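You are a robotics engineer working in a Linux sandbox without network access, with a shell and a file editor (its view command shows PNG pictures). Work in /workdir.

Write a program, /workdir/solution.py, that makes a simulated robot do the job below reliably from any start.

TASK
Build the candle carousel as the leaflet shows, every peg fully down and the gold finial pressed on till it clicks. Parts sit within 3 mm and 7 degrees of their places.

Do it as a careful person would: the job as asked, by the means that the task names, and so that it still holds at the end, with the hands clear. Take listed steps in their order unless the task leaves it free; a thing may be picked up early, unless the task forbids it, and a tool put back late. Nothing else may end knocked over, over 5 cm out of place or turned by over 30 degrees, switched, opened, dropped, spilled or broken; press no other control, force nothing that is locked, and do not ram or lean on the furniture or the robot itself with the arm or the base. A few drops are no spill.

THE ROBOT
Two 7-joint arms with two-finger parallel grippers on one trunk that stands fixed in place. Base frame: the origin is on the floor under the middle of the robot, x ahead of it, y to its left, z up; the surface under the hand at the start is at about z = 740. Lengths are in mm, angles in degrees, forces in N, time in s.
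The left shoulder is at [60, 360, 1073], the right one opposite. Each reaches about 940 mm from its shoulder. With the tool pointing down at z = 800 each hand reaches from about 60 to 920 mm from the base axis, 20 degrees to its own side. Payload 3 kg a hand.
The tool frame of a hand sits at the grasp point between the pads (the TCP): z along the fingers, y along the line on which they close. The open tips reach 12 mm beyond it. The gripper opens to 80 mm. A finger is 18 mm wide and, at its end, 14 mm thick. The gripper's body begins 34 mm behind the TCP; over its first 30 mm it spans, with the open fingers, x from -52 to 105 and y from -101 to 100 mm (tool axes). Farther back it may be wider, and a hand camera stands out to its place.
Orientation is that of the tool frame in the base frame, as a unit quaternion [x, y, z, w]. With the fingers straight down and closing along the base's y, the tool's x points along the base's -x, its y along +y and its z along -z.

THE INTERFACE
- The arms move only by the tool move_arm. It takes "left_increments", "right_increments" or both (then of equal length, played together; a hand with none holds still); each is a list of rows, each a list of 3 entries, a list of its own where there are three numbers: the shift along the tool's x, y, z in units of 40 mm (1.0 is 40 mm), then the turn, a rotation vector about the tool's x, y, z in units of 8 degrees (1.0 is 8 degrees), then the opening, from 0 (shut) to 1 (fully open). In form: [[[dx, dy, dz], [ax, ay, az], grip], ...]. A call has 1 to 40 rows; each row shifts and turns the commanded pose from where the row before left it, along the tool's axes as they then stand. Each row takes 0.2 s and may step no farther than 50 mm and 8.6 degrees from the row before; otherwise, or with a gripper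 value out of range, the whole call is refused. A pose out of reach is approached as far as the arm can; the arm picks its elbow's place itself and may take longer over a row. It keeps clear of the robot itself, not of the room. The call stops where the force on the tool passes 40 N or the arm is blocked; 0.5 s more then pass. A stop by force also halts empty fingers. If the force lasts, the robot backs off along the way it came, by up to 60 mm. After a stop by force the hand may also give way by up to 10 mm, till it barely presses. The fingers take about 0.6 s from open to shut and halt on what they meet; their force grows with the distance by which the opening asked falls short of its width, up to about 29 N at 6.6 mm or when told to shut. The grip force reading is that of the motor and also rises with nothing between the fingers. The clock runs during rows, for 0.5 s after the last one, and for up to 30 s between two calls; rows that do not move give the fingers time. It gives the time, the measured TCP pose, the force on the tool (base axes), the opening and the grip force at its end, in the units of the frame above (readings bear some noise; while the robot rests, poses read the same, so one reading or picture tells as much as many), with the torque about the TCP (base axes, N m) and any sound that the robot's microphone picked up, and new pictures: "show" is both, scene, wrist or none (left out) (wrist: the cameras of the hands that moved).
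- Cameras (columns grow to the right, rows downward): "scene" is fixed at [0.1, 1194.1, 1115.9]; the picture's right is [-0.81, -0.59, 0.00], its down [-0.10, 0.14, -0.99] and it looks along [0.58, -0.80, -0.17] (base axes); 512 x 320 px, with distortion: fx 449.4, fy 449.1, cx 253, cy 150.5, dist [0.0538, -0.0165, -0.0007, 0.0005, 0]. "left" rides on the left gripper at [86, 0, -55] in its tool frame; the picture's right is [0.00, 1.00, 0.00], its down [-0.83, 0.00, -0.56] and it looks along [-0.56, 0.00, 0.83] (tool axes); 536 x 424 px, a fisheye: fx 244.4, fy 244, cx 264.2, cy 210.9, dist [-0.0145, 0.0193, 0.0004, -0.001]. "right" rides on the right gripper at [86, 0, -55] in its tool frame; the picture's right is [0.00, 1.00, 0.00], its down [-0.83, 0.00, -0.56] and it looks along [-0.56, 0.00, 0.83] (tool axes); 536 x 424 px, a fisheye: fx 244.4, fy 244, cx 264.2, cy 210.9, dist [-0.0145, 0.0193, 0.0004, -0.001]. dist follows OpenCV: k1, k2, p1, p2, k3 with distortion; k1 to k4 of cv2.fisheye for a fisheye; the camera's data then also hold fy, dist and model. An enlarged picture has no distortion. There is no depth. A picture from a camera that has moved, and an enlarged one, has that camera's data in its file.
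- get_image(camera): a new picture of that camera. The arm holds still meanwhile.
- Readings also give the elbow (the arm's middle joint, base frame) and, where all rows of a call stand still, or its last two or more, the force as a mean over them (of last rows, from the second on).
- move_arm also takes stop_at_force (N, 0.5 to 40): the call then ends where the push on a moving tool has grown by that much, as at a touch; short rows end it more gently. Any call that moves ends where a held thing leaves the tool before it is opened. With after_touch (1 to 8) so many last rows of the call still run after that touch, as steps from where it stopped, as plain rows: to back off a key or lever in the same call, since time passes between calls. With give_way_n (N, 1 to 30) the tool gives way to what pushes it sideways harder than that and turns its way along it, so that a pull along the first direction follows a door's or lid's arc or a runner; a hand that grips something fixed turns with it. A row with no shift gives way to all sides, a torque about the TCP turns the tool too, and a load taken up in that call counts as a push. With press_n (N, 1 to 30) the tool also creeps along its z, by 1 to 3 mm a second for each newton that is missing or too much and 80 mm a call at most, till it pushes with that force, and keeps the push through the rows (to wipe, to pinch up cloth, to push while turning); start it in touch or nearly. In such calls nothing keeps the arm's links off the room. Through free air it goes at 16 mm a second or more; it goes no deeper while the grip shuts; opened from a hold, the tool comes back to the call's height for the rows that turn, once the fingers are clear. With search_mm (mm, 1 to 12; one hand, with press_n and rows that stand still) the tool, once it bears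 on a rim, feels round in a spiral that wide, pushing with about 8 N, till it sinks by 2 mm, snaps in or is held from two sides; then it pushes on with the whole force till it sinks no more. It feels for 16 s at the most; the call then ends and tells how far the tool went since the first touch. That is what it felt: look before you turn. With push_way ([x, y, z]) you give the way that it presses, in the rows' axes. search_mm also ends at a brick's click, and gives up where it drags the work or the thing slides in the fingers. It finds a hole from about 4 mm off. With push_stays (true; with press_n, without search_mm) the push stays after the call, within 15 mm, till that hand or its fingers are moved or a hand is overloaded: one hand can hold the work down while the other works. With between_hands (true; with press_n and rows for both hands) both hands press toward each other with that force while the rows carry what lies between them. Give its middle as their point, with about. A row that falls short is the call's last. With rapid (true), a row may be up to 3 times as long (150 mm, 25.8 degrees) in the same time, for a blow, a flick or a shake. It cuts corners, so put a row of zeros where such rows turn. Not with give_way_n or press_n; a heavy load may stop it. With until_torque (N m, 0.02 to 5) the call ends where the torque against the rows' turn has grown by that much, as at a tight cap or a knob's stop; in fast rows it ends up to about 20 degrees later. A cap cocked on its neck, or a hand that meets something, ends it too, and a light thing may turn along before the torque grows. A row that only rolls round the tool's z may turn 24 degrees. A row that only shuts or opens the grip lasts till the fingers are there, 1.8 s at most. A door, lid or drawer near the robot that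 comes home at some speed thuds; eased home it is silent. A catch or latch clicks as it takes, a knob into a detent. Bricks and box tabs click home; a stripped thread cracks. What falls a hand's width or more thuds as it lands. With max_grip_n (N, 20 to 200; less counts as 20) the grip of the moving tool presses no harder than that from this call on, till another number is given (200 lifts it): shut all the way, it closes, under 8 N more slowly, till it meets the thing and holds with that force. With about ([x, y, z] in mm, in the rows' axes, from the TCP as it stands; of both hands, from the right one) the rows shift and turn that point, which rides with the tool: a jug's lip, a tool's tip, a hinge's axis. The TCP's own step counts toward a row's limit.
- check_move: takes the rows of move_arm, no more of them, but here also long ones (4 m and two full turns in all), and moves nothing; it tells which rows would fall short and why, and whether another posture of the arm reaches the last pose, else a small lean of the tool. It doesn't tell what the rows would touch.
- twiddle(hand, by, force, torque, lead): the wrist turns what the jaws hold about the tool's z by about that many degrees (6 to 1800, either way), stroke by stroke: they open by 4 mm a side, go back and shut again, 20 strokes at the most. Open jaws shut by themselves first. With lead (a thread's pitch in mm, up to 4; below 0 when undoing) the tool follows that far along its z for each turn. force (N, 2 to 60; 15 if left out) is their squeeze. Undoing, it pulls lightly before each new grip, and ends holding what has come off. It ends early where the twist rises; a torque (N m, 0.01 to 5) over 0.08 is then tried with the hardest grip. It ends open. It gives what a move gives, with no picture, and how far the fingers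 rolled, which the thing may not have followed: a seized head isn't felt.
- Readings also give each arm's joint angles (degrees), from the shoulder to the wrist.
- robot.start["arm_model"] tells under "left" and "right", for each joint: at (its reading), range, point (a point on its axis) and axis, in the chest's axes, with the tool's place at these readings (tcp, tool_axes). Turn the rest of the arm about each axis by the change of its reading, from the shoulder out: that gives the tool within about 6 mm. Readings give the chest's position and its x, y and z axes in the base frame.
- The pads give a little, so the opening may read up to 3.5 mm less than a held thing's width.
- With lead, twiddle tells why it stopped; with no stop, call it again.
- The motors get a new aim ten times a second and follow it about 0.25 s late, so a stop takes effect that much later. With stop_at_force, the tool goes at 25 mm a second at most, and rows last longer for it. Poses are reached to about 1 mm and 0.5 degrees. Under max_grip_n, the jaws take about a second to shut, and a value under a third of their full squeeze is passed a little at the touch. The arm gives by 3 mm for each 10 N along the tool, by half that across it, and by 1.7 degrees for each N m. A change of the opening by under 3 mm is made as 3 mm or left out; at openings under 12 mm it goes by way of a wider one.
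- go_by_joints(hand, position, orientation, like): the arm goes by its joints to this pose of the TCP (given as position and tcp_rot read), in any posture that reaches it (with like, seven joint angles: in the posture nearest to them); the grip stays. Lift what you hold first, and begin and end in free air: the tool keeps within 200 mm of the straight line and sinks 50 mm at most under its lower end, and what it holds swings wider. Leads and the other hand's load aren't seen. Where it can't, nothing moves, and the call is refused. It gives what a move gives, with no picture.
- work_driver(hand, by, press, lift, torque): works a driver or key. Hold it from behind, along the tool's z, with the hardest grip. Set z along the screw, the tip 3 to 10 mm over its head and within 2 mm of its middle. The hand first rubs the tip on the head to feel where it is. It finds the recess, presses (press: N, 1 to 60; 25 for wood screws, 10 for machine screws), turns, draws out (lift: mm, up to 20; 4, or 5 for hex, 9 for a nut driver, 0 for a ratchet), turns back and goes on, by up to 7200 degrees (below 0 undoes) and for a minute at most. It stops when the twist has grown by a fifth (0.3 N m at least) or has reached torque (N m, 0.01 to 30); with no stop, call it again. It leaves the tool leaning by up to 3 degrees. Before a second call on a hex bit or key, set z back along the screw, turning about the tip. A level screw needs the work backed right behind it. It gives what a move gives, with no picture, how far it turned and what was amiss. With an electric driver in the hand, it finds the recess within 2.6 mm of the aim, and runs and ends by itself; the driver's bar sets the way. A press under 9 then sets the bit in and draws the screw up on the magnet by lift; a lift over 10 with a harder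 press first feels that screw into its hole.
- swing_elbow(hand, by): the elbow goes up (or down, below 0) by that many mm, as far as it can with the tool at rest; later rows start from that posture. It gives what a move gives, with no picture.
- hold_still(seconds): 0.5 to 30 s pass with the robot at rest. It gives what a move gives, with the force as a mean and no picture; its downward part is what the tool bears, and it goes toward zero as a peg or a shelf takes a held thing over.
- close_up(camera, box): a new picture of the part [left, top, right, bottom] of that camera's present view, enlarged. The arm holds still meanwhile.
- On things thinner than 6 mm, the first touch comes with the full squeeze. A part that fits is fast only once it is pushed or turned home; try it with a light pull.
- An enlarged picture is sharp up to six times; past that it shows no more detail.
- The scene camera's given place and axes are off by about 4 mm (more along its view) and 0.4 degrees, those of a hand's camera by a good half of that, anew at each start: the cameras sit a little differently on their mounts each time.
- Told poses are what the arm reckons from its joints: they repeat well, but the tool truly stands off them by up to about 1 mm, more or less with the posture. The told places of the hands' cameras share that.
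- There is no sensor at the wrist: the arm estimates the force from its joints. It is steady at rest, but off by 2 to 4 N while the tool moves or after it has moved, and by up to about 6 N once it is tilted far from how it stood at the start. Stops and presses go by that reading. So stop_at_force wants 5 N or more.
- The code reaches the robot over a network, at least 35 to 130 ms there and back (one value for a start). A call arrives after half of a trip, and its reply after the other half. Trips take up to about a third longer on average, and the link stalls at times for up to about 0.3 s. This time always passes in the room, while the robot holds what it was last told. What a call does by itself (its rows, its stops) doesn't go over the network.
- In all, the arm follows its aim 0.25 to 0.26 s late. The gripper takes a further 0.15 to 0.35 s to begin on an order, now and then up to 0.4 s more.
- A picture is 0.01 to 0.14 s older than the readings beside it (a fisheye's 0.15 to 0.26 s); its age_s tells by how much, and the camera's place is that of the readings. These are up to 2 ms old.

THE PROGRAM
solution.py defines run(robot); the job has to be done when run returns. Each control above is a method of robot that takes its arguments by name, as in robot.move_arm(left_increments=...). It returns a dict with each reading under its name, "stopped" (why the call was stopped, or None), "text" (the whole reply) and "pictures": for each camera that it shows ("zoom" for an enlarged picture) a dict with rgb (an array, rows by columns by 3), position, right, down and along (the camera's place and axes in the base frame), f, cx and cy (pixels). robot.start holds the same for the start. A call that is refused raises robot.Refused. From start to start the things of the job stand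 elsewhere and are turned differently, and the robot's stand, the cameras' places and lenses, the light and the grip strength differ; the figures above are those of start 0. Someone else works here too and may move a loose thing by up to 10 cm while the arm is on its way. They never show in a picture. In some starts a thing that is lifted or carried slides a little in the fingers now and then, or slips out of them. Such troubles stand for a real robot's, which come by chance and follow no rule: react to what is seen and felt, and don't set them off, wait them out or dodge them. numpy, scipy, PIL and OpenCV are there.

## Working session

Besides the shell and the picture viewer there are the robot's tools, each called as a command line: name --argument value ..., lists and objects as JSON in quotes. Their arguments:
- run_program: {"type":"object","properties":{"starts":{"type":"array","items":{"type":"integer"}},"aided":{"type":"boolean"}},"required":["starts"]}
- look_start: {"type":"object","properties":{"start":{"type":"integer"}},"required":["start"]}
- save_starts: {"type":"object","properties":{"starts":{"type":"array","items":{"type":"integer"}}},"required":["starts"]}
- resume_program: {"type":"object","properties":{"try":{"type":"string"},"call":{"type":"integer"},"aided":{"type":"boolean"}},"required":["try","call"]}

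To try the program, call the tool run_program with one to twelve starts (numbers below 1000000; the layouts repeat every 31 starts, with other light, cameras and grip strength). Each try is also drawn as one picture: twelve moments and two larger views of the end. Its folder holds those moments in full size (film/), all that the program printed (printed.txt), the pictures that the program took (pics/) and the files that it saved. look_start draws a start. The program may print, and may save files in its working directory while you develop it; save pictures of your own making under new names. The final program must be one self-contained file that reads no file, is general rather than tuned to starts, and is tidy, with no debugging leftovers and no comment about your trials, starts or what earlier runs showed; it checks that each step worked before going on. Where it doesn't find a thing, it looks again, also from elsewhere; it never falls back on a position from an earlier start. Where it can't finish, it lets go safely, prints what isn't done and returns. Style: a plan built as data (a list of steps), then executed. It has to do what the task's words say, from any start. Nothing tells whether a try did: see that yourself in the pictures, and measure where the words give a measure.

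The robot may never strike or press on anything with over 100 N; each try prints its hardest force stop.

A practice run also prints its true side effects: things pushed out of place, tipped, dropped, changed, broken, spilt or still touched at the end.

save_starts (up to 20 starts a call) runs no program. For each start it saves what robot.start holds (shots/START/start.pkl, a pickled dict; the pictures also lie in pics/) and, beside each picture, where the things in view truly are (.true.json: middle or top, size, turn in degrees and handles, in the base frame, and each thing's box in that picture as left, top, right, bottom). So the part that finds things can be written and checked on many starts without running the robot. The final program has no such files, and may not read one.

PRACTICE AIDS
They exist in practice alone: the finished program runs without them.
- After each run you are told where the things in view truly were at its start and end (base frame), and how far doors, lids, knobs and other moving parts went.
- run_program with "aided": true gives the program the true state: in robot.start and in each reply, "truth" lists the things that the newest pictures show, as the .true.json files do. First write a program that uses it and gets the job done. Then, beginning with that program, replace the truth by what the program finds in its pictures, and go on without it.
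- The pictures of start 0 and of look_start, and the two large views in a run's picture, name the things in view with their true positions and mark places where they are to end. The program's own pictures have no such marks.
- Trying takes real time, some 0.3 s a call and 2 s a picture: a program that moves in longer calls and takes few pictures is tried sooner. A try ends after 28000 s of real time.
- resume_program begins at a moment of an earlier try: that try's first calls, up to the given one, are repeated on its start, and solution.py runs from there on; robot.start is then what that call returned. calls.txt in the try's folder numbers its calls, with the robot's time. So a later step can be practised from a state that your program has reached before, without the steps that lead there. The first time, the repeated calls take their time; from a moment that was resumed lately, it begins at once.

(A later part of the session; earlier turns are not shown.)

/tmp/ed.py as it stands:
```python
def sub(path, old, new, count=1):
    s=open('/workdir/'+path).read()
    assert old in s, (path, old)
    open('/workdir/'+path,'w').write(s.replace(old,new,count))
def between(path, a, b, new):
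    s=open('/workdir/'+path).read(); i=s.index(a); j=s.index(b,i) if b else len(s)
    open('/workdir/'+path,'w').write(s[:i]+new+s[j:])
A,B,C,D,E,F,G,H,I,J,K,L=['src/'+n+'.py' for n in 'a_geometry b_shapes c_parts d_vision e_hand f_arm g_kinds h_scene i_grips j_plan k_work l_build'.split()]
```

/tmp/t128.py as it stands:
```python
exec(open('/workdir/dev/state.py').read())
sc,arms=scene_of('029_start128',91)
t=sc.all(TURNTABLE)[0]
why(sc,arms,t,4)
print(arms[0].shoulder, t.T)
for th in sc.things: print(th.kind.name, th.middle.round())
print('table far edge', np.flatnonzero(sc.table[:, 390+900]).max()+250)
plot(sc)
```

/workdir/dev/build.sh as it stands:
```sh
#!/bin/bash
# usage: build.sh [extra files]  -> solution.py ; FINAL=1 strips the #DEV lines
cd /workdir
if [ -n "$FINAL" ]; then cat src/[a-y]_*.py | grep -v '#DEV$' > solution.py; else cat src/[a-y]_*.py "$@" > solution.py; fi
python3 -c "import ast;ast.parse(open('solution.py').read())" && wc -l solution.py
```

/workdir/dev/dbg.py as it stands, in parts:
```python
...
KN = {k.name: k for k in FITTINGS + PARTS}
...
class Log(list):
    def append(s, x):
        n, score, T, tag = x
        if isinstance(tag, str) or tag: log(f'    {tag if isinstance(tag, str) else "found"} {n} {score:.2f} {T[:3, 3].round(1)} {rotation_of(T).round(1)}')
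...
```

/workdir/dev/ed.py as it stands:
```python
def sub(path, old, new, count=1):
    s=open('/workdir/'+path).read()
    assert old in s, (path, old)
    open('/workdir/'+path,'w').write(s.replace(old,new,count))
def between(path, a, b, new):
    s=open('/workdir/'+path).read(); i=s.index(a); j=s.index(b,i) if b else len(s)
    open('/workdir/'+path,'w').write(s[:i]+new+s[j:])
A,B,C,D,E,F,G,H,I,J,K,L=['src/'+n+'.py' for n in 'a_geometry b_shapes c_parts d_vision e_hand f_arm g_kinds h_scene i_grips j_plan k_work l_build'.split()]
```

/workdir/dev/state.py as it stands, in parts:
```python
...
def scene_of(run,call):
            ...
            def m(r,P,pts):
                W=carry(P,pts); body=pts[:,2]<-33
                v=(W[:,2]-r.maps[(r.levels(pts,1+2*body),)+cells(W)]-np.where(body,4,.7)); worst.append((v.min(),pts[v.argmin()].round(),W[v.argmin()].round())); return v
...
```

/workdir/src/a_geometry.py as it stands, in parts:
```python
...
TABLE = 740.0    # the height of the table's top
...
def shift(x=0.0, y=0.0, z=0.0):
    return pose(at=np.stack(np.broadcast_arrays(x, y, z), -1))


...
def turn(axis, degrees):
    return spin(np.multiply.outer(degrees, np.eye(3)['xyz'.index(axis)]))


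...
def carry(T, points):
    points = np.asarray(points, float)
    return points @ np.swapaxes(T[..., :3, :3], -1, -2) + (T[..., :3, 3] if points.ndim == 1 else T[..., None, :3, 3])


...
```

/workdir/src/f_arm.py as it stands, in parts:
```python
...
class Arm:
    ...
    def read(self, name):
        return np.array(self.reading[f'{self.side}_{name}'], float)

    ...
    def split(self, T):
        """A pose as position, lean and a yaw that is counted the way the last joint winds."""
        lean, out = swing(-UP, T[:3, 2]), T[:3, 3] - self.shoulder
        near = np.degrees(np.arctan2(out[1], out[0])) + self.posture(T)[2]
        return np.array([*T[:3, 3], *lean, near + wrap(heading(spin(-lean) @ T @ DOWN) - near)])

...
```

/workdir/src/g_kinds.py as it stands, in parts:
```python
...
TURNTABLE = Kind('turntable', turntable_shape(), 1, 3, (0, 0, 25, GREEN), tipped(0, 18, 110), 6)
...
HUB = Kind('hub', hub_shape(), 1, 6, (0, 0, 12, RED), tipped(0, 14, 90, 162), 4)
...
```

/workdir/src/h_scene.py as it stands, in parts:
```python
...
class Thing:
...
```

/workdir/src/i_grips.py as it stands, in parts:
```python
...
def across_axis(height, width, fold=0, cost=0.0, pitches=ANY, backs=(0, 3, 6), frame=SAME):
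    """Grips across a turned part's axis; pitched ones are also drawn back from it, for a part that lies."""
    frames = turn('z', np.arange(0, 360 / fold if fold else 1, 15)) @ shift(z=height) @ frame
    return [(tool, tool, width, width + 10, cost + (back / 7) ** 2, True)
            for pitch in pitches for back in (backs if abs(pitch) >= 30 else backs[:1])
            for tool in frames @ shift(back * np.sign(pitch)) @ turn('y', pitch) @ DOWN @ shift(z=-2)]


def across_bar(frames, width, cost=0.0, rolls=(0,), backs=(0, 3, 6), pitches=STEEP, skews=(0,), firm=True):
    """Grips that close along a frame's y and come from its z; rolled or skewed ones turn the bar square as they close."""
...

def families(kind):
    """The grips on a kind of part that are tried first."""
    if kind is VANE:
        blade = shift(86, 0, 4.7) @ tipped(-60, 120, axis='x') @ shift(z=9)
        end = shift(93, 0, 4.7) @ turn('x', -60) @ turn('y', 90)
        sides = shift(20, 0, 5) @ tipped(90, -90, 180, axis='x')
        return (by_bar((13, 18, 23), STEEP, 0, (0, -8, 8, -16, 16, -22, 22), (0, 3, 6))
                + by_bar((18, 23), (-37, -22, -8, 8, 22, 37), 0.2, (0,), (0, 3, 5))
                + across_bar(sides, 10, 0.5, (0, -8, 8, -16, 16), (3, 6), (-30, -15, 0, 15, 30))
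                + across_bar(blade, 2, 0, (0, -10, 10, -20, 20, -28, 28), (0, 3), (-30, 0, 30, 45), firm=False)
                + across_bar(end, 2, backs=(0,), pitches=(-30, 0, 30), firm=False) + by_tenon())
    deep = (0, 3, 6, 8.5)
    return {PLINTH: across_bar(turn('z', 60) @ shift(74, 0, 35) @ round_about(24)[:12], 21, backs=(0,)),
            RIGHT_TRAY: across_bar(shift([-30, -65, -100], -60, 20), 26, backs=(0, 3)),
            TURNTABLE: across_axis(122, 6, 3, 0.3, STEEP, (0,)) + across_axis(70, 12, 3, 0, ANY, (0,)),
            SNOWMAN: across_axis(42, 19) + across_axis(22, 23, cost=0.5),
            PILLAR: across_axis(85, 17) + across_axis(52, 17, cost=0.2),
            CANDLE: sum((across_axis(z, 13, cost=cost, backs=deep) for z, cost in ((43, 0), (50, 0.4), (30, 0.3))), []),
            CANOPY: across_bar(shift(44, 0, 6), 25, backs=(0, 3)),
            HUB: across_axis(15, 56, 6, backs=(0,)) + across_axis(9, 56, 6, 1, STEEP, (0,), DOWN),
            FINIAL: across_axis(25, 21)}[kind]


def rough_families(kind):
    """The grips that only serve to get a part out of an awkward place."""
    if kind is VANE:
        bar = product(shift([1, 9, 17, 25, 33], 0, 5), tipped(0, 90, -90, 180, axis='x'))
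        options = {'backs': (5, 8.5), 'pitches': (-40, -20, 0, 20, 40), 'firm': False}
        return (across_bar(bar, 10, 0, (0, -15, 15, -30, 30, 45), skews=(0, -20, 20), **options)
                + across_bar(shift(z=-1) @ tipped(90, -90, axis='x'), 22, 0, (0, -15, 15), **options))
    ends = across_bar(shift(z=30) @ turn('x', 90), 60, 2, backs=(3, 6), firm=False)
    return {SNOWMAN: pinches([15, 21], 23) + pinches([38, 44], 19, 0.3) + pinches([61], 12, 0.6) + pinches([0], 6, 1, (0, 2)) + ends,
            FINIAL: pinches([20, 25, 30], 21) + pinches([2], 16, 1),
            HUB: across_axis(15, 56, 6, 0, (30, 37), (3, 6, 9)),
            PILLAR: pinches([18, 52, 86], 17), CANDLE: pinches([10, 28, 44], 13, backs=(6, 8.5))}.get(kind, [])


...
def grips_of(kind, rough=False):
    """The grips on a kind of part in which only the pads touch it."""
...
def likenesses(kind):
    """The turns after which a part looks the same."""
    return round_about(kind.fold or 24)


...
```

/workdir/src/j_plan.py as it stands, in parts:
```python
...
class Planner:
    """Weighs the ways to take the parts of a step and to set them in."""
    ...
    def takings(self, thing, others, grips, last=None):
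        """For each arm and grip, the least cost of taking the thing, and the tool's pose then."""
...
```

```bash
cd /workdir; cat > dev/t_far.py <<'E'
# share of resting poses at a given distance from the shoulder for which some grip exists
import sys
exec(open('/workdir/dev/state.py').read())
sc,arms=scene_of('029_start128',91)
rng=np.random.default_rng(0)
arm=arms[0]
for kind in [KN[n] for n in sys.argv[1].split(',')]:
    pl=Planner.__new__(Planner); pl.arms=[arm]; pl.turns=likenesses(kind)
    for ri,rest in enumerate(kind.rests):
        line=[]
        for dist in map(int,sys.argv[2].split(',')):
            ok=''
            for yaw in np.arange(0,360,30)+7:
                T=turn('z',yaw)@rest; T=shift(z=TABLE-carry(T,kind.points)[:,2].min())@T
                P=carry(T,kind.points); m=(P.min(0)+P.max(0))/2
                x=60+np.sqrt(dist**2-(1073-m[2])**2)
                T=shift(x-m[0],360-m[1])@T; t=Thing(kind,T); r='-'
                for rough in (False,True):
                    g=grips_of(kind,rough)
                    if len(g) and np.isfinite(pl.takings(t,[],g)[0]).any(): r='Fr'[rough]; break
                ok+=r
            line.append(f'{dist}:{ok}')
        print(kind.name,ri,*line,flush=True)
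E
time python dev/t_far.py turntable,hub,snowman,finial,candle,pillar,canopy,vane 900,920,935,945,960
```

```text
turntable 0 900:FFFFFFFFFFFF 920:FFFFFFFFFFFF 935:FFFFFFFFFFFF 945:FFFFFFFFFFFF 960:------------
turntable 1 900:FFFFFFFFFFFF 920:FFFFFFFFFFFF 935:---FFFFFFF-- 945:---FFFFFF--- 960:----FFFFF---
turntable 2 900:---FFFFFFF-- 920:---FFFFFF--- 935:----FF-FF--- 945:------------ 960:------------
hub 0 900:FFFFFFFFFFFF 920:FFFFFFFFFFFF 935:FFFFFFFFFFFF 945:------------ 960:------------
hub 1 900:FFFFFFFFFFFF 920:FFF-FFFFr-FF 935:FF--rrFF---F 945:-----rrr---- 960:------------
hub 2 900:FFF-FFFFF-FF 920:FF--FFFF--FF 935:FF---FFF---F 945:------------ 960:------------
hub 3 900:FFFFFFFFFFFF 920:FF--FFFFF-FF 935:FF---------F 945:------------ 960:------------
snowman 0 900:FFFFFFFFFFFF 920:FFFFFFFFFFFF 935:FFFFFFFFFFFF 945:FFFFFFFFFFFF 960:------------
snowman 1 900:FFFFFFFFFFFF 920:FrFFFFFFFFrr 935:rrrrrFFFrrrr 945:r--rrFF----- 960:------------
snowman 2 900:rrrrFFFFrrrr 920:rrr-rFFFr-rr 935:rr--rFFF---r 945:rr--rFrr---- 960:------------
finial 0 900:FFFFFFFFFFFF 920:FFFFFFFFFFFF 935:FFFFFFFFFFFF 945:rrrrrrrrrrrr 960:------------
finial 1 900:rrrrFFFFrrrr 920:rrr-rrFFr-rr 935:r-----rr---r 945:r----rr----- 960:------------
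candle 0 900:FFFFFFFFFFFF 920:FFFFFFFFFFFF 935:FFFFFFFFFFFF 945:FFFFFFFFFFFF 960:------------
candle 1 900:rrrrFFFFrrrr 920:rrr-FFFFr-rr 935:rr--rFFF--rr 945:rr--rFFF--rr 960:------------
pillar 0 900:FFFFFFFFFFFF 920:FFFFFFFFFFFF 935:FFFFFFFFFFFF 945:FFFFFFFFFFFF 960:------------
pillar 1 900:rrrrFFFFrrrr 920:rrr-FFFFr-rr 935:rrr-rFFFr-rr 945:rr--rFFF--rr 960:rr---Frr---r
canopy 0 900:------------ 920:------------ 935:------------ 945:------------ 960:------------
vane 0 900:FFFrFrFrrrFF 920:FFFr-----rrF 935:FFr-------rr 945:FFr-------rr 960:rr--------rr
vane 1 900:FFr-FFFFFFFF 920:Frr--FFFFFrF 935:Fr----FFF-rr 945:rr----FF--rr 960:-------F----
vane 2 900:rFFFF---FFFF 920:rFF-------FF 935:rFF-------Fr 945:rFF-------Fr 960:r-F-------F-
vane 3 900:FFFFF----FFF 920:rFFF-----FFF 935:rFFF------Fr 945:rFF-------Fr 960:--F---------
vane 4 900:FFr-FFFFFFFF 920:Fr---FFFFFFF 935:Fr---FFFF-rr 945:rr----FF--rr 960:r------F---r
vane 5 900:FFFFFFFFFFFF 920:FFrFFFFFFFFF 935:rF--FFFFF-FF 945:rF--FFFF--Fr 960:r----FFF--Fr
real	2m16.485s
user	2m6.593s
sys	0m9.973s
```

```bash
cd /workdir; cat > /tmp/e1.py <<'E'
exec(open('/workdir/dev/ed.py').read())
sub(I,"CANOPY: across_bar(shift(44, 0, 6), 25, backs=(0, 3)),","CANOPY: across_bar(shift(44, 0, 6), 25, backs=(0, 3, 5.5, 8)),")
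E
python /tmp/e1.py; dev/build.sh dev/dbg.py; nproc; (python dev/t_far.py turntable,hub,snowman,finial 620,750,820,870 & python dev/t_far.py candle,pillar,canopy,vane 620,750,820,870; wait)
```

```text
2407 solution.py
2
turntable 0 620:FFFFFFFFFFFF 750:FFFFFFFFFFFF 820:FFFFFFFFFFFF 870:FFFFFFFFFFFF
turntable 1 620:FFFFFFFFFFFF 750:FFFFFFFFFFFF 820:FFFFFFFFFFFF 870:FFFFFFFFFFFF
turntable 2 620:FFFFFFFFFFFF 750:FFFFFFFFFFFF 820:-FFFFFFFFFF- 870:--FFFFFFFF--
candle 0 620:FFFFFFFFFFFF 750:FFFFFFFFFFFF 820:FFFFFFFFFFFF 870:FFFFFFFFFFFF
hub 0 620:FFFFFFFFFFFF 750:FFFFFFFFFFFF 820:FFFFFFFFFFFF 870:FFFFFFFFFFFF
candle 1 620:FFFFFFFFFFFF 750:FFFFFFFFFFFF 820:FFFFFFFFFFFF 870:rrrrFFFFFrrr
hub 1 620:FFFFFFFFFFFF 750:FFFFFFFFFFFF 820:FFFFFFFFFFFF 870:FFFFFFFFFFFF
hub 2 620:FFFFFFFFFFFF 750:FFFFFFFFFFFF 820:FFFFFFFFFFFF 870:FFFFFFFFFFFF
hub 3 620:FFFFFFFFFFFF 750:FFFFFFFFFFFF 820:FFFFFFFFFFFF 870:FFFFFFFFFFFF
pillar 0 620:FFFFFFFFFFFF 750:FFFFFFFFFFFF 820:FFFFFFFFFFFF 870:FFFFFFFFFFFF
pillar 1 620:FFFFFFFFFFFF 750:FFFFFFFFFFFF 820:FFFFFFFFFFFF 870:rrrrFFFFFrrr
snowman 0 620:FFFFFFFFFFFF 750:FFFFFFFFFFFF 820:FFFFFFFFFFFF 870:FFFFFFFFFFFF
canopy 0 620:FFFFFFFFFFFF 750:FFFFFFFFFFFF 820:FFFFFFFFFFFF 870:FFFFFFFFFFFF
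snowman 1 620:FFFFFFFFFFFF 750:FFFFFFFFFFFF 820:FFFFFFFFFFFF 870:FFFFFFFFFFFF
vane 0 620:FFFFFFFFFFFF 750:FFFFFFFFFFFF 820:FFFFFFFFFFFF 870:FFFFFFFFrrFF
snowman 2 620:FFFFFFFFFFFF 750:FFFFFFFFFFFF 820:FFFFFFFFFFFF 870:rrrrFFFFFrrr
vane 1 620:FFFFFFFFFFFF 750:FFFFFFFFFFFF 820:FFFFFFFFFFFF 870:FFFrFFFFFFFF
vane 2 620:FFFFFFFFFFFF 750:FFFFFFFFFFFF 820:FFFFFFFFFFFF 870:FFFFFr-FFFFF
finial 0 620:FFFFFFFFFFFF 750:FFFFFFFFFFFF 820:FFFFFFFFFFFF 870:FFFFFFFFFFFF
vane 3 620:FFFFFFFFFFFF 750:FFFFFFFFFFFF 820:FFFFFFrFFFFF 870:FFFFFrrrFFFF
finial 1 620:FFFFFFFFFFFF 750:FFFFFFFFFFFF 820:FFFFFFFFFFFF 870:FrrrFFFFFrrr
vane 4 620:FFFFFFFFFFFF 750:FFFFFFFFFFFF 820:FFFFFFFFFFFF 870:FFFrFFFFFFFF
vane 5 620:FFFFFFFFFFFF 750:FFFFFFFFFFFF 820:FFFFFFFFFFFF 870:FFFFFFFFFFFF
```

```bash
cd /workdir; for d in runs/0[12]*_*; do [ -f $d/log.txt ] || continue; if grep -q "slipped out" $d/log.txt; then echo "== $d takes before: $(grep '^1' $d/log.txt | sed '/slipped out/q' | grep -c ' take ')"; grep -B40 -m1 "slipped out" $d/log.txt | grep -E "CP .* take|#[0-9]+ t|slipped" | tail -9 | cut -c1-130; fi; done 2>/dev/null | head -150; ls runs | wc -l
```

```text
== runs/019_start11 takes before: 18
1 CP 485 take  left pillar at [740. 481. 749.] tilt 0 twist 0 w17 firm True [-8.  0. 85.] real 1099
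2   #486 t655.3 l n3 [773.5 481.  801.4] F[-1.4  0.5  1.7] w26.7   
2   #487 t656.3 l n2 [773.  481.1 779.2] F[-2.6  0.3  2.6] w26.7   
2   #488 t658.7 l n9 [773.3 480.4 757.2] F[-1.6  0.3  1.5] w26.7 {'stop_at_force': 8}  
2   #489 t659.9 l n1 [773.3 480.4 757.2] F[-1.4  0.5  1.5] w15.7   
2   #490 t661.1 l n3 [773.1 480.4 772.6] F[-1.8  0.9 -0.8] w15.7   
2   #491 t662.3 l n3 [772.9 480.6 802.7] F[-1.2  0.7 -0.5] w15.7   
2   #493 t664.0 l n4 [773.  480.1 772.6] F[-0.4  0.3  0.4] w0.0  stopped in row 4 (left hand): the held thing left the tool;  
1     TROUBLE a part slipped out of the left hand 0.00 [0. 0. 0.] [0. 0. 0.]
== runs/020_start25 takes before: 4
2   #341 t505.9 l n4 [616.  101.2 818.1] F[1.3 1.  1.2] w18.0    
2   #342 t507.6 l n9 [616.  101.3 814.2] F[1.3 1.7 2.8] w18.0  {'stop_at_force': 8} stopped in row 6 (left hand): the force on the
2   #343 t509.0 l n7 [616.  101.1 814.2] F[1.4 1.9 3. ] w18.0  {'stop_at_force': 8} stopped in row 4 (left hand): the force on the
2   #344 t510.4 l n4 [615.6  95.3 818.2] F[1.  1.5 1.6] w18.0    
2   #345 t512.1 l n9 [616.5  95.3 814.6] F[1.1 1.4 2.4] w18.0  {'stop_at_force': 8} stopped in row 5 (left hand): the force on the
2   #346 t513.4 l n7 [616.5  95.4 814.6] F[1.  1.2 2.3] w18.0  {'stop_at_force': 8} stopped in row 4 (left hand): the force on the
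2   #347 t514.8 l n4 [616.   95.  844.3] F[0.6 0.3 0. ] w18.0    
2   #349 t520.1 l n23 [602.8 127.3 908.3] F[ 0.4 -1.6  1.2] w0.0 q[-53  50  68 129 -57  18 -63]  stopped in row 8 (left hand): the
1     TROUBLE a part slipped out of the left hand 0.00 [0. 0. 0.] [0. 0. 0.]
== runs/023_start0 takes before: 18
2   #527 t898.2 r n4 [ 722.6 -333.5  816.5] F[-0.3  0.5 -1. ] w21.2    
2   #528 t899.4 r n3 [ 722.4 -333.8  790.1] F[ 1.   1.3 -1. ] w21.2    
2   #529 t901.8 r n9 [ 721.6 -337.8  768.3] F[0.3 0.5 0.4] w21.2  {'stop_at_force': 8}  
2   #530 t903.0 r n1 [ 721.7 -337.9  768.8] F[-0.1 -0.4  1.6] w9.0    
2   #531 t904.2 r n3 [ 722.1 -338.5  783.9] F[ 0.3  0.3 -3.2] w9.0    
2   #532 t905.4 r n3 [ 722.  -338.1  814. ] F[-1.7 -0.3 -1.5] w9.0    
1   #535 t908.8 r n24 [ 694.  -206.7  973.1] F[-2.  -1.3 -0.5] w0.0 q[21 25 -7 98  1 59  2]  stopped in row 10 (right hand): the h
2   #536 t910.2 r n4 [ 693.7 -206.7  993.5] F[-0.8  1.  -3.1] w0.0    
1     TROUBLE a part slipped out of the right hand 0.00 [0. 0. 0.] [0. 0. 0.]
== runs/023_start28 takes before: 5
2   #176 t270.7 l n4 [795.7 432.9 885.2] F[2.4 2.4 0. ] w27.6    
2   #177 t271.9 l n3 [795.7 433.3 856.3] F[1.8 1.5 0. ] w27.6    
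2   #178 t274.3 l n9 [795.5 433.2 835.3] F[1.5 1.3 1.1] w27.6  {'stop_at_force': 8}  
2   #179 t275.6 l n1 [795.6 433.  835.5] F[1.4 1.6 1.6] w16.1    
2   #180 t276.8 l n3 [795.5 433.3 850.6] F[ 1.1  0.7 -0.6] w16.1    
2   #181 t278.0 l n3 [795.7 433.3 881.2] F[ 2.1  1.8 -1. ] w16.1    
2   #184 t279.9 l n21 [790.4 419.2 928.3] F[ 1.8  1.3 -2.1] w0.0 q[  -1   42   -5   78    3   60 -139]  stopped in row 4 (left han
2   #185 t281.3 l n4 [790.2 418.9 948.6] F[ 1.4  1.2 -1. ] w0.0    
1     TROUBLE a part slipped out of the left hand 0.00 [0. 0. 0.] [0. 0. 0.]
== runs/024_start33 takes before: 3
2   #112 t208.7 l n4 [587.4 569.1 827.1] F[-0.4 -0.6  1.1] w29.3    
2   #113 t209.9 l n3 [586.9 568.8 802.7] F[-0.2  1.   0.8] w29.3    
2   #114 t212.3 l n9 [588.2 557.9 783.2] F[0.9 0.4 1.8] w29.3  {'stop_at_force': 8}  
2   #115 t213.4 l n1 [588.2 557.9 783.1] F[1.  0.5 1.8] w18.0    
2   #116 t214.6 l n3 [588.  557.8 799. ] F[ 1.8 -0.3  0.9] w18.0    
2   #117 t215.8 l n3 [587.6 557.1 829.1] F[ 2.1  0.5 -0.5] w18.0    
1   #120 t218.3 l n22 [610.8 442.6 887. ] F[1.  0.7 2.1] w0.0 q[ -10   23   -4  116   25   57 -142]  stopped in row 7 (left hand):
1   #121 t219.7 l n4 [610.3 442.  907.2] F[ 1.6 -0.6 -1.2] w0.0    heard=thud, thud
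1     TROUBLE a part slipped out of the left hand 0.00 [0. 0. 0.] [0. 0. 0.]
== runs/027_start83 takes before: 16
1 CP 462 take  right hub at [ 906. -361.  760.] tilt 30 twist 0 w56 firm True [ 0.71  0.71 16.73] real 2443
2   #463 t928.7 r n4 [ 895.1 -354.6  807.3] F[ 1.2  0.7 -1.4] w66.1    
2   #464 t929.9 r n2 [ 895.3 -355.5  783.9] F[ 2.   0.2 -1.4] w66.1    
2   #465 t932.5 r n9 [ 905.  -360.2  765.1] F[ 1.3  1.  -2.1] w66.1  {'stop_at_force': 8}  
2   #466 t934.4 r n1 [ 905.1 -360.2  765.2] F[ 1.8  0.5 -2.3] w56.3    
2   #467 t935.7 r n3 [ 905.1 -360.2  780.9] F[ 1.7 -0.9 -1.3] w56.3    
2   #468 t937.3 r n3 [ 905.2 -360.3  810.8] F[ 3.2  1.4 -1.8] w46.3   stopped in row 3 (right hand): the held thing left the tool;
2   #471 t944.2 r n20 [ 710.4 -499.5  778.7] F[-1.3  0.2 -1.1] w0.0 q[ 10  50 -22  93   2  46 -83]   
1     TROUBLE a part slipped out of the right hand 0.00 [0. 0. 0.] [0. 0. 0.]
== runs/029_start134 takes before: 2
2   #78 t140.1 r n3 [564.4 255.2 810.6] F[-0.1 -0.3 -0.7] w28.9    
2   #79 t142.6 r n9 [561.8 266.3 791.3] F[ 0.6 -0.1  2. ] w28.9  {'stop_at_force': 8}  
2   #80 t143.8 r n1 [561.7 266.3 791.2] F[0.8 0.1 1.6] w18.5    
2   #81 t144.9 r n3 [561.7 266.2 807.5] F[0.3 1.2 0.4] w18.5    
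2   #82 t146.2 r n3 [561.8 266.3 837.3] F[0.1 0.4 0.8] w18.5    
2   #85 t152.2 r n24 [605.9  63.1 835.9] F[-1.9 -1.2 -1.1] w18.5 q[ 79  48 -41 108  11  16  55]   
2   #87 t153.9 r n5 [598.2  26.4 836. ] F[-1.3 -1.3 -0.5] w0.0   stopped in row 5 (right hand): the held thing left the tool; 
2   #88 t155.3 r n4 [597.8  26.4 855.7] F[-1.  -3.  -2.4] w0.0    
1     TROUBLE a part slipped out of the right hand 0.00 [0. 0. 0.] [0. 0. 0.]
== runs/029_start139 takes before: 1
2   #67 t122.5 l n5 [726.7 441.  917.5] F[-1.4 -0.8 -0.8] w26.0    
1 CP 68 take  left turntable at [723. 435. 775.] tilt 15 twist 0 w6 firm True [ -0.    -0.52 123.93] real 341 MB (414, 291)
2   #69 t124.5 l n4 [725.6 440.  917.2] F[-1.   1.5 -1.1] w16.1    
2   #70 t125.7 l n3 [725.7 440.1 892.4] F[-1.1 -0.9  0.8] w16.1    
2   #71 t128.0 l n9 [722.9 435.4 870.8] F[-2.2 -0.1  0.3] w16.1  {'stop_at_force': 8}  
2   #72 t129.2 l n1 [722.9 435.5 870.8] F[-2.3  0.1  0.6] w5.3    
2   #73 t130.3 l n3 [722.8 435.2 886.4] F[-1.4 -1.3 -1.6] w5.3    
2   #74 t131.7 l n3 [722.7 434.7 916.7] F[-2.6  0.1 -1.5] w0.0   stopped in row 3 (left hand): the held thing left the tool;  
1     TROUBLE a part slipped out of the left hand 0.00 [0. 0. 0.] [0. 0. 0.]
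98
```

```bash
cd /workdir; ls runs/027_start73/film runs/028_start74/film; python - <<'E'
import cv2,numpy as np
ims=[cv2.imread(f'/workdir/runs/{r}/film.png') for r in ('027_start73','028_start74')]
print([i.shape for i in ims])
cv2.imwrite('/workdir/view/a.png',np.vstack([i[600:] for i in ims]))
E
```

```text
runs/027_start73/film:
00_0s.png
01_44s.png
02_154s.png
03_196s.png
04_284s.png
05_360s.png
06_502s.png
07_629s.png
08_862s.png
09_1070s.png
10_1402s.png
11_1484s.png

runs/028_start74/film:
00_0s.png
01_62s.png
02_110s.png
03_161s.png
04_235s.png
05_331s.png
06_513s.png
07_705s.png
08_943s.png
09_1104s.png
10_1306s.png
11_1464s.png
[(1000, 1280, 3), (1000, 1280, 3)]
```

View /workdir/view/a.png

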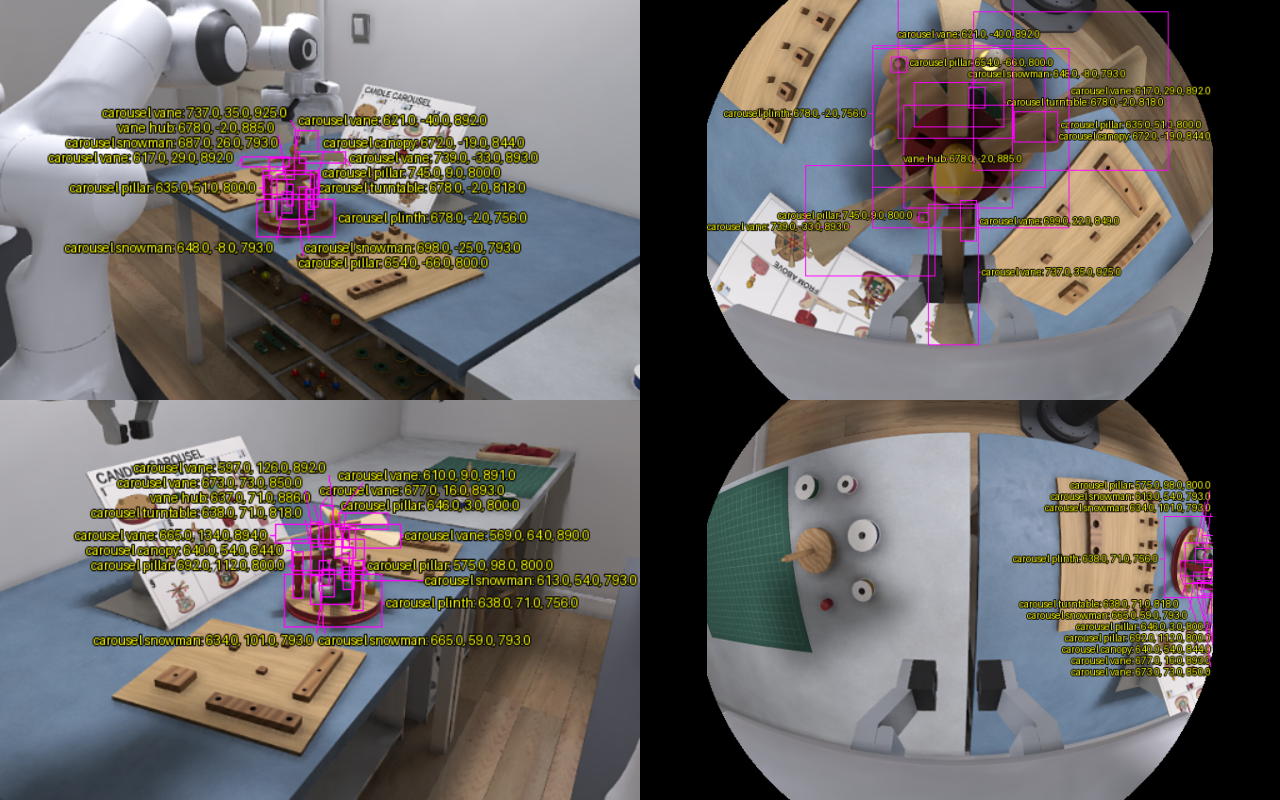

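```bash
cd /workdir; cat > /tmp/e2.py <<'E'
exec(open('/workdir/dev/ed.py').read())
sub(I,'''def families(kind):''','''def sweeping(grips):
    """The grips with the fingers wide open and off to one side, so that the far finger sweeps the part in."""
    return [(tool @ shift(y=side * (35 - width / 2)), held, width, 80, cost, firm)
            for tool, held, width, _, cost, firm in grips for side in (-1, 1)]


def families(kind):''')
sub(I,'''            HUB: across_axis(15, 56, 6, 0, (30, 37), (3, 6, 9)),
''','''            HUB: across_axis(15, 56, 6, 0, (30, 37, 45), (3, 6, 9)) + sweeping(across_axis(19, 56, 6, 1, (37, 45, 52), (6,))),
            TURNTABLE: sweeping(sum((across_axis(z, width, 3, 0, (15, 30, 45, 60), (0, 7)) for z, width in ((128, 6), (62, 12))), [])),
''')
E
python /tmp/e2.py; dev/build.sh dev/dbg.py; python dev/t_far.py turntable,hub 920,935,945,952,960,970; python /tmp/t128.py | head -14
```

```text
2414 solution.py
turntable 0 920:FFFFFFFFFFFF 935:FFFFFFFFFFFF 945:FFFFFFFFFFFF 952:rrrrrrrrrrrr 960:rrrrrrrrrrrr 970:rrrrrrrrrrrr
turntable 1 920:FFFFFFFFFFFF 935:-rrFFFFFFFrr 945:--rFFFFFFr-- 952:--rFFFFFFr-- 960:---rFFFFFr-- 970:---rFFFFr---
turntable 2 920:---FFFFFF--- 935:----FF-FF--- 945:------------ 952:------------ 960:------------ 970:------------
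hub 0 920:FFFFFFFFFFFF 935:FFFFFFFFFFFF 945:rrrrrrrrrrrr 952:------------ 960:------------ 970:------------
hub 1 920:FFFrFFFFrrFF 935:FFrrrrFFrrrF 945:----rrrrrrr- 952:------------ 960:------------ 970:------------
hub 2 920:FF--FFFF--FF 935:FF---FFF---F 945:------------ 952:------------ 960:------------ 970:------------
hub 3 920:FF--FFFFF-FF 935:FF---------F 945:------------ 952:------------ 960:------------ 970:------------
turntable [959.75 393.91 766.51] low 739.0 z [0.28 0.11 0.95] x [ 0.91 -0.33 -0.23]
 fine 244 closed,open,body,approach,arm [244 244 203 192] 0 fingers&body 203 all 0
     [ 98.09  96.84  90.69 102.86] inf [ -0.37   1.37 123.41] [-0.77  0.32 -0.55] 6 [-52.  15. -41.] [1046.  378.  835.]
     [ 97.68  96.31  90.52 102.89] inf [ -0.37   1.37 123.41] [-0.23 -0.78 -0.58] 6 [-20. -98. -34.] [1085.  437.  835.]
     [98.49 97.34 89.95 98.41] inf [  0.     1.41 123.41] [-0.41 -0.74 -0.53] 6 [-52. -17. -44.] [1021.  463.  834.]
     [99.06 98.06 87.49 96.15] inf [  1.41   0.   123.41] [-0.85  0.16 -0.51] 6 [-52.  15. -41.] [1050.  395.  831.]
 rough 494 closed,open,body,approach,arm [494 494 397 370] 0 fingers&body 397 all 0
     [107.93 107.11 126.26 117.11] inf [-22.26  22.99 129.93] [-0.49 -0.22 -0.84] 6 [ -9. -54.  12.] [1000.  386.  848.]
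     [107.82 107.   108.65 115.81] inf [-21.92  23.33 129.73] [-0.67 -0.31 -0.67] 6 [ -9. -54.  12.] [996. 385. 848.]
     [108.46 106.36 127.04 118.38] inf [ 16.45 -27.45 129.93] [-0.51 -0.16 -0.84] 6 [-9. 54. 12.] [986. 427. 847.]
     [108.33 106.23 109.46 115.56] inf [ 16.87 -27.21 129.73] [-0.71 -0.19 -0.68] 6 [-9. 54. 12.] [982. 426. 847.]
[  59.86  360.02 1073.1 ] [[  0.91   0.29   0.28 951.82]
 [ -0.33   0.94   0.11 390.69]
 [ -0.23  -0.2    0.95 739.62]
```

```bash
cd /workdir; cat > /tmp/e3.py <<'E'
exec(open('/workdir/dev/ed.py').read())
between(I,'def sweeping(grips):','def families(kind):','')
s=open(I).read()
import re
s=s.replace(""" + sweeping(across_axis(19, 56, 6, 1, (37, 45, 52), (6,))),
            TURNTABLE: sweeping(sum((across_axis(z, width, 3, 0, (15, 30, 45, 60), (0, 7)) for z, width in ((128, 6), (62, 12))), [])),
""",",\n")
open(I,'w').write(s)
E
python /tmp/e3.py; cat dev/ed.py; sed -n 48,56p src/i_grips.py; grep -n "HUB: across" src/i_grips.py; cat src/b_shapes.py; cat dev/resume.py; cat dev/dbg.py
```

```text
def sub(path, old, new, count=1):
    s=open('/workdir/'+path).read()
    assert old in s, (path, old)
    open('/workdir/'+path,'w').write(s.replace(old,new,count))
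def between(path, a, b, new):
    s=open('/workdir/'+path).read(); i=s.index(a); j=s.index(b,i) if b else len(s)
    open('/workdir/'+path,'w').write(s[:i]+new+s[j:])
A,B,C,D,E,F,G,H,I,J,K,L=['src/'+n+'.py' for n in 'a_geometry b_shapes c_parts d_vision e_hand f_arm g_kinds h_scene i_grips j_plan k_work l_build'.split()]

def pinches(heights, width, cost=0.0, backs=(3, 6)):
    """Rough grips on a round part that lies: shallow, skewed or off the middle of the pads."""
    return across_bar(shift(z=heights) @ turn('y', 90), width, cost, backs=backs, skews=(0, -15, 15, -30, 30), firm=False)


def families(kind):
    """The grips on a kind of part that are tried first."""
    if kind is VANE:
73:            HUB: across_axis(15, 56, 6, backs=(0,)) + across_axis(9, 56, 6, 1, STEEP, (0,), DOWN),
87:            HUB: across_axis(15, 56, 6, 0, (30, 37, 45), (3, 6, 9)),


# ---------------------------------------------------------------- models of the parts

WOOD, RED, GREEN, GOLD, WHITE, BLACK, STEEL, BLUE = range(8)
FACES = 18
NOTHING = np.zeros((0, FACES, 4))


def planes_of(points):
    """The faces of a convex solid as FACES rows of [normal, offset], negative inside."""
    planes = ConvexHull(points).equations
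    planes = planes[np.unique(planes.round(4) + 0.0, axis=0, return_index=True)[1]]
    return planes[np.arange(FACES) % len(planes)]


def place_planes(T, solids):
    return solids @ inv(T)


def depths(solids, points):
    """For each solid, about how far each point is outside it; negative inside."""
    return (solids[..., :3] @ points.T + solids[..., 3:]).max(1)


def hidden(points, eye, solids):
    """Which of the points some solid hides from the eye."""
    if not len(points) or not len(solids):
        return np.zeros(len(points), bool)
    if len(points) > 300:
        return np.concatenate([hidden(half, eye, solids) for half in np.array_split(points, 2)])
    at_eye = (solids[..., :3] @ eye + solids[..., 3] + 0.12).astype(np.float32)[..., None]
    rate = solids[..., :3].astype(np.float32) @ (points - eye).T.astype(np.float32)
    rate[np.abs(rate) < 1e-6] = 1e-6
    t = -at_eye / rate
    enter = np.where(rate < 0, t, 0).max(1)
    leave = np.where(rate > 0, t, 1).min(1)
    return (enter < leave).any(0)


class Shape:
    """A thing as convex solids, with points along its edges, its round sides and over its skin."""

    def __init__(self, step=1.5):
        self.step = step
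        self.solids = NOTHING
        self.edges = np.zeros((0, 13))    # point, tangent, two face normals, shows from any side
        self.sides = np.zeros((0, 5))     # axis x and y, height, radius, slope
        self.skin = np.zeros((0, 7))      # point, normal, ink

    def add(self, name, *columns):
        count = len(columns[0])
        columns = [np.broadcast_to(c, (count, np.shape(c)[-1] if np.ndim(c) else 1)) for c in columns]
        setattr(self, name, np.vstack([getattr(self, name), np.hstack(columns)]))

    def spaced(self, length, step):
        count = max(1, round(length / step))
        return ((np.arange(count) + 0.5) / count)[:, None]

    def circle(self, at, r, z, n1, n2, shows):
        way = ring(1, max(14, round(2 * np.pi * r / self.step)))
        zero = np.zeros((len(way), 1))
        normals = [np.hstack([way * n[0], zero + n[1]]) for n in (n1, n2)]
        self.add('edges', np.hstack([at + way * r, zero + z]), np.hstack([way[:, ::-1] * (-1, 1), zero]),
                 *normals, shows)

    def lathe(self, profile, at=(0, 0)):
        """A turned body from rows of (radius, height, ink of the stretch above), bottom first."""
        rows = [(0, *profile[0][1:])] + list(profile) + [(0, *profile[-1][1:])]
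        last = None
        for (r0, z0, ink), (r1, z1, _) in zip(rows, rows[1:]):
            n = unit(np.array([z1 - z0, r0 - r1], float))
            if last:
                self.circle(at, r0, z0, last[0], n, float(last[1] != ink or last[0] @ n < 0.6))
            last = n, ink
            for t in self.spaced(np.hypot(r1 - r0, z1 - z0), 2 * self.step)[:, 0]:
                r, z = r0 + t * (r1 - r0), z0 + t * (z1 - z0)
                way = ring(1, max(6, round(np.pi * r / self.step)))
                zero = np.zeros((len(way), 1))
                self.add('skin', np.hstack([at + way * r, zero + z]), np.hstack([way * n[0], zero + n[1]]), ink)
            if z1 > z0:
                t = self.spaced(z1 - z0, self.step)
                self.add('sides', t * 0 + at, z0 + t * (z1 - z0), r0 + t * (r1 - r0), (r0 - r1) / (z1 - z0))
                points = np.vstack([prism(at + ring(r, 16), z, z)[:16] for r, z in ((r0, z0), (r1, z1))])
                self.solids = np.concatenate([self.solids, [planes_of(points)]])
        return self

    def bore(self, at, r, z, up=1):
        """The mouth of a round hole in a face."""
        self.circle(at, r, z, (0, up), (0, up), 1.0)
        self.skin = self.skin[norm(self.skin[:, :3] - (*at, z), axis=1) > r + 0.5]
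        return self

    def wire(self, a, b):
        a, b = np.array(a, float), np.array(b, float)
        self.add('edges', a + self.spaced(norm(b - a), self.step) * (b - a), unit(b - a), -UP, (1, 0, 0), 1.0)

    def slot(self, outline):
        """The mouth of a many-sided hole in a top face."""
        for a, b in zip(outline, np.roll(outline, 1, 0)):
            self.add('edges', a + self.spaced(norm(b - a), self.step) * (b - a), unit(b - a), UP, UP, 1.0)
        self.skin = self.skin[norm(self.skin[:, :3] - outline.mean(0), axis=1) > 5]

    def block(self, points, ink, flank=None):
        """A convex body; flank is the ink of its upright faces."""
        hull = ConvexHull(points)
        normals = hull.equations[:, :3]
        for i, face in enumerate(hull.simplices):
            for k, j in enumerate(hull.neighbors[i]):
                a, b = points[np.delete(face, k)]
                bend = normals[i] @ normals[j]
                if i < j and bend < 0.9999:
                    t = self.spaced(norm(b - a), self.step)
                    self.add('edges', a + t * (b - a), unit(b - a), normals[i], normals[j], float(bend < 0.6))
        planes = planes_of(points)
        for plane in np.unique(planes, axis=0):
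            n, on = plane[:3], points[np.abs(points @ plane[:3] + plane[3]) < 1e-3]
            u = unit(on[norm(on - on[0], axis=1).argsort()[1]] - on[0])
            axes = np.array([u, np.cross(n, u)])
            flat = (on - on[0]) @ axes.T
            a, b = [lo + self.spaced(hi - lo, 2 * self.step) * (hi - lo) for lo, hi in zip(flat.min(0), flat.max(0))]
            grid = on[0] + (a[:, None] * axes[0] + b[None] * axes[1]).reshape(-1, 3)
            grid = grid[(grid @ planes[:, :3].T + planes[:, 3]).max(1) < 1e-3]
            self.add('skin', grid, n, ink if flank is None or abs(n[2]) > 0.5 else flank)
        self.solids = np.concatenate([self.solids, [planes]])
        return self

    def box(self, x, y, half_x, half_y, z0, z1, ink):
        return self.block(corners((x - half_x, x + half_x), (y - half_y, y + half_y), (z0, z1)), ink)

    def include(self, other, T):
        """Adds another shape, upright at T."""
        R, edges, skin = T[:3, :3].T, other.edges, other.skin
        self.add('edges', carry(T, edges[:, :3]), *[edges[:, k:k + 3] @ R for k in (3, 6, 9)], edges[:, 12:])
        self.add('skin', carry(T, skin[:, :3]), skin[:, 3:6] @ R, skin[:, 6:])
        self.add('sides', carry(T, other.sides[:, :3]), other.sides[:, 3:])
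        self.solids = np.concatenate([self.solids, place_planes(T, other.solids)])

    @cached_property
    def middle(self):
        return self.skin[:, :3].mean(0)

    def inside(self, points):
        return (depths(self.solids, points) < -0.01).any(0)

    def joined(self):
        """Drops the edges and the skin that lie in the joints between blocks."""
        point, step = self.edges[:, :3], 0.2 * (self.edges[:, 6:9] - self.edges[:, 9:12])
        self.edges = self.edges[~(self.inside(point + step) | self.inside(point - step))]
        self.skin = self.skin[~self.inside(self.skin[:, :3] + 0.2 * self.skin[:, 3:6])]
        return self

    def outline(self, eye):
        """Points and tangents of the edges that show from the eye (own axes)."""
        e = self.edges
        sight = unit(eye - e[:, :3])
        a, b = np.sum(sight * e[:, 6:9], 1), np.sum(sight * e[:, 9:12], 1)
        rows = [e[((a * b < 0) | (e[:, 12] > 0)) & (np.maximum(a, b) > 0.05), :6]]
        x, y, z, r, slope = self.sides.T
        reach = (r - slope * (eye[2] - z)) / np.maximum(np.hypot(eye[0] - x, eye[1] - y), 1e-6)
        for side in (-1, 1):
            a = np.arctan2(eye[1] - y, eye[0] - x) + side * np.arccos(np.clip(reach, -1, 1))
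            c, s = np.cos(a), np.sin(a)
            row = np.stack([x + r * c, y + r * s, z, -slope * c, -slope * s, z * 0 + 1], 1)
            rows.append(row[np.abs(reach) < 0.95])
        return np.vstack(rows)
import sys,pickle,zlib,base64,subprocess,os,numpy as np
# usage: resume.py run_dir call [extra]  -> solution.py with the checkpoint embedded
run=f'/workdir/runs/{sys.argv[1]}'
d=pickle.load(open(f'{run}/cp{sys.argv[2]}.pkl','rb'))
st=pickle.load(open(f'{run}/start.pkl' if os.path.exists(f'{run}/start.pkl') else f'/workdir/shots/{sys.argv[1].split("start")[1]}/start.pkl','rb'))
st={k:st[k] for k in ('arm_model','chest position','chest axes','pictures')}
st['pictures']={k:dict(v,rgb=np.repeat(np.repeat(v['rgb'][::4,::4],4,0),4,1)) for k,v in st['pictures'].items()}
s=open('/workdir/dev/dbg.py').read().replace('#RESUME#','RESUME = '+repr(base64.b64encode(zlib.compress(pickle.dumps((int(sys.argv[2]),d,st))))))
open('/tmp/dbg_r.py','w').write(s); subprocess.run(['/workdir/dev/build.sh','/tmp/dbg_r.py']+sys.argv[3:])


# ---- dev hooks
import pickle, traceback, base64, zlib, time
np.set_printoptions(precision=2, suppress=True, linewidth=200)
RESUME = None
ABORT, LONGEST_RUN = 7, 4800
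#RESUME#
KN = {k.name: k for k in FITTINGS + PARTS}
class Spy:
    def __init__(s, robot): s.r, s.n, s.start, s.Refused = robot, 0, robot.start, robot.Refused
    def __getattr__(s, name):
        def call(**kw):
            try: out = getattr(s.r, name)(**kw)
            except s.Refused as e:
                log(f'  REFUSED {name} {e}'); s.n += 1; raise
            s.n += 1
            if 'truth' in out: s.truth = out['truth']
            if name in ('move_arm', 'hold_still', 'go_by_joints'):
                side = kw.get('hand', 'left' if 'left_increments' in kw else 'right'); opts = {k: v for k, v in kw.items() if 'incr' not in k and k != 'push_way' and name != 'go_by_joints'}
                snd = [f'{k}={out[k]}' for k in out if 'sound' in k or 'heard' in k]
                log(f"  #{s.n} t{out['t']} {side[0]} n{len(kw.get(side + '_increments', []))} {np.array(out[side + '_position'])} F{np.array(out[side + '_ft_force'])} w{out[side + '_width']} {'q' + str(np.round(out[side + '_joint angles']).astype(int)) if len(kw.get(side + '_increments', [])) not in range(1, 14) else ''} {opts or ''} {(out['stopped'] or '')[:60]} {' '.join(snd)}" + (' JOINTS' if name == 'go_by_joints' else ''), 1 if snd or name == 'go_by_joints' else 2)
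                if snd or out['stopped']: log('     ' + out['text'].replace('\n', ' | ')[:900], 3)
            return out
        return call
def log(text, level=1):
    open('log.txt', 'a').write(f'{level} {text}\n')
class Log(list):
    def append(s, x):
        n, score, T, tag = x
        if isinstance(tag, str) or tag: log(f'    {tag if isinstance(tag, str) else "found"} {n} {score:.2f} {T[:3, 3].round(1)} {rotation_of(T).round(1)}')
LOG = Log()
def state_of(w):
    th = w.scene.things; ix = lambda t: None if t is None else th.index(t)
    return dict(table=np.packbits(w.scene.table), things=[(t.kind.name, t.T, t.state, ix(t.base)) for t in th], wanted=w.wanted,
                arms=[(a.mount, a.opening, ix(a.load), None if a.hold is None else {k: np.array(a.hold[k]) for k in GRIP.names}) for a in w.arms])
def hold_of(g):
    if g is None or not isinstance(g, dict): return None
    h = np.zeros(1, GRIP)[0]
    for k in g: h[k] = g[k]
    return h
def restore(w, d):
    w.scene.table = np.unpackbits(d['table']).reshape(CELLS); th = w.scene.things = [Thing(KN[n], T, st) for n, T, st, b in d['things']]
    w.wanted = d.get('wanted', SAME)
    for t, r in zip(th, d['things']): t.base = None if r[3] is None else th[r[3]]
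    for a, (m, o, l, g) in zip(w.arms, d['arms']): a.mount, a.opening, a.load, a.hold = m, o, None if l is None else th[l], hold_of(g)
def hook(spy):
    def checkpoint(name):
        real = getattr(Workshop, name)
        def f(self, *a, **k):
            spy.w = self
            if name != 'survey': pickle.dump(state_of(self), open(f'cp{spy.n}.pkl', 'wb'))
            extra = ''
            if name == 'take': g = a[0]; extra = f"{g.arm.side} {g.thing.kind.name} at {g.thing.middle.round()} tilt {angle(g.tool[:3, 2], -UP):.0f} twist {apart(g.grip['tool'], g.grip['held'])[1]:.0f} w{g.grip['width']} firm {g.grip['firm']} {g.grip['held'][:3, 3]}"
            if name == 'set_in': extra = f"{a[2][:3, 3].round()} tilt {angle((a[2] @ a[0].hold['held'])[:3, 2], -UP):.0f} blind {blindness(a[1], a[0].hold):.1f}"
            if name == 'lay_down' and a[1] is not None: extra = f"{a[1][:3, 3].round()} z {a[1][:3, 2]}"
            log(f'CP {spy.n} {name} {[x.kind.name for x in a if hasattr(x, "kind")] or ""} {extra} real {time.time() - T0:.0f} MB {MB()}')
            if name == 'survey' and RESUME: return restore(self, RESUME[1])
            if name == 'draw_near' and RESUME and (self.scene.all(*PARTS, state='built') or self.holder()): return
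            if name == 'true_up' and RESUME and a[0] is TURNTABLE and (self.scene.all(PILLAR, state='built') or self.holder()): return
            if self.troubles >= ABORT or time.time() - T0 > LONGEST_RUN or max([t.layings for t in self.scene.things] + [0]) > 3: raise RuntimeError('dev abort')
            return real(self, *a, **k)
        setattr(Workshop, name, f)
    for name in ('survey', 'fetch', 'take', 'draw_near', 'set_in', 'press', 'unwind', 'hand_over', 'lay_down', 'look_for', 'scan', 'inspect', 'shove', 'true_up', 'put_away'):
        if hasattr(Workshop, name): checkpoint(name)
    for name in ('zoom', 'sheet'):
        def wrap_(real):
            def f(self, *a):
                v = real(self, *a)
                pic = dict(v.picture, rgb=np.uint8(np.clip(v.picture['rgb'], 0, 255)))
                if not (v.tool is not None and getattr(self, 'tiling', 0)):
                    pickle.dump((pic, v.T, v.hand, v.tool, self.side, state_of(spy.w)), open(f'v{spy.n}{"s" if v.tool is None else ""}.pkl', 'wb'))
                    log(f'  #{spy.n} picture', 2)
                return v
            def g(self, *a):
                self.tiling = 1
                try: return f(self, *a)
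                finally: self.tiling = 0
            return f if name == 'zoom' else g
        setattr(Arm, name, wrap_(getattr(Arm, name)))
T0 = time.time()
real_run = run
def run(robot):
    global RESUME
    spy = Spy(robot)
    if RESUME:
        RESUME = pickle.loads(zlib.decompress(base64.b64decode(RESUME))); spy.n = RESUME[0]; spy.start = {**spy.hold_still(seconds=0.5), **RESUME[2]}
    pickle.dump(spy.start, open('start.pkl', 'wb'))
    hook(spy)
    try:
        if 'experiment' in globals():
            w = Workshop(spy); w.survey(); experiment(w, spy)
        else:
            real_run(spy)
    except Exception:
        log(traceback.format_exc()); print(traceback.format_exc()[-600:])
    pickle.dump(state_of(spy.w), open('end.pkl', 'wb')); print('built', len(spy.w.scene.all(*PARTS, state='built')), 'real', round(time.time() - T0), 'MB', __import__('resource').getrusage(0).ru_maxrss // 1024)
```

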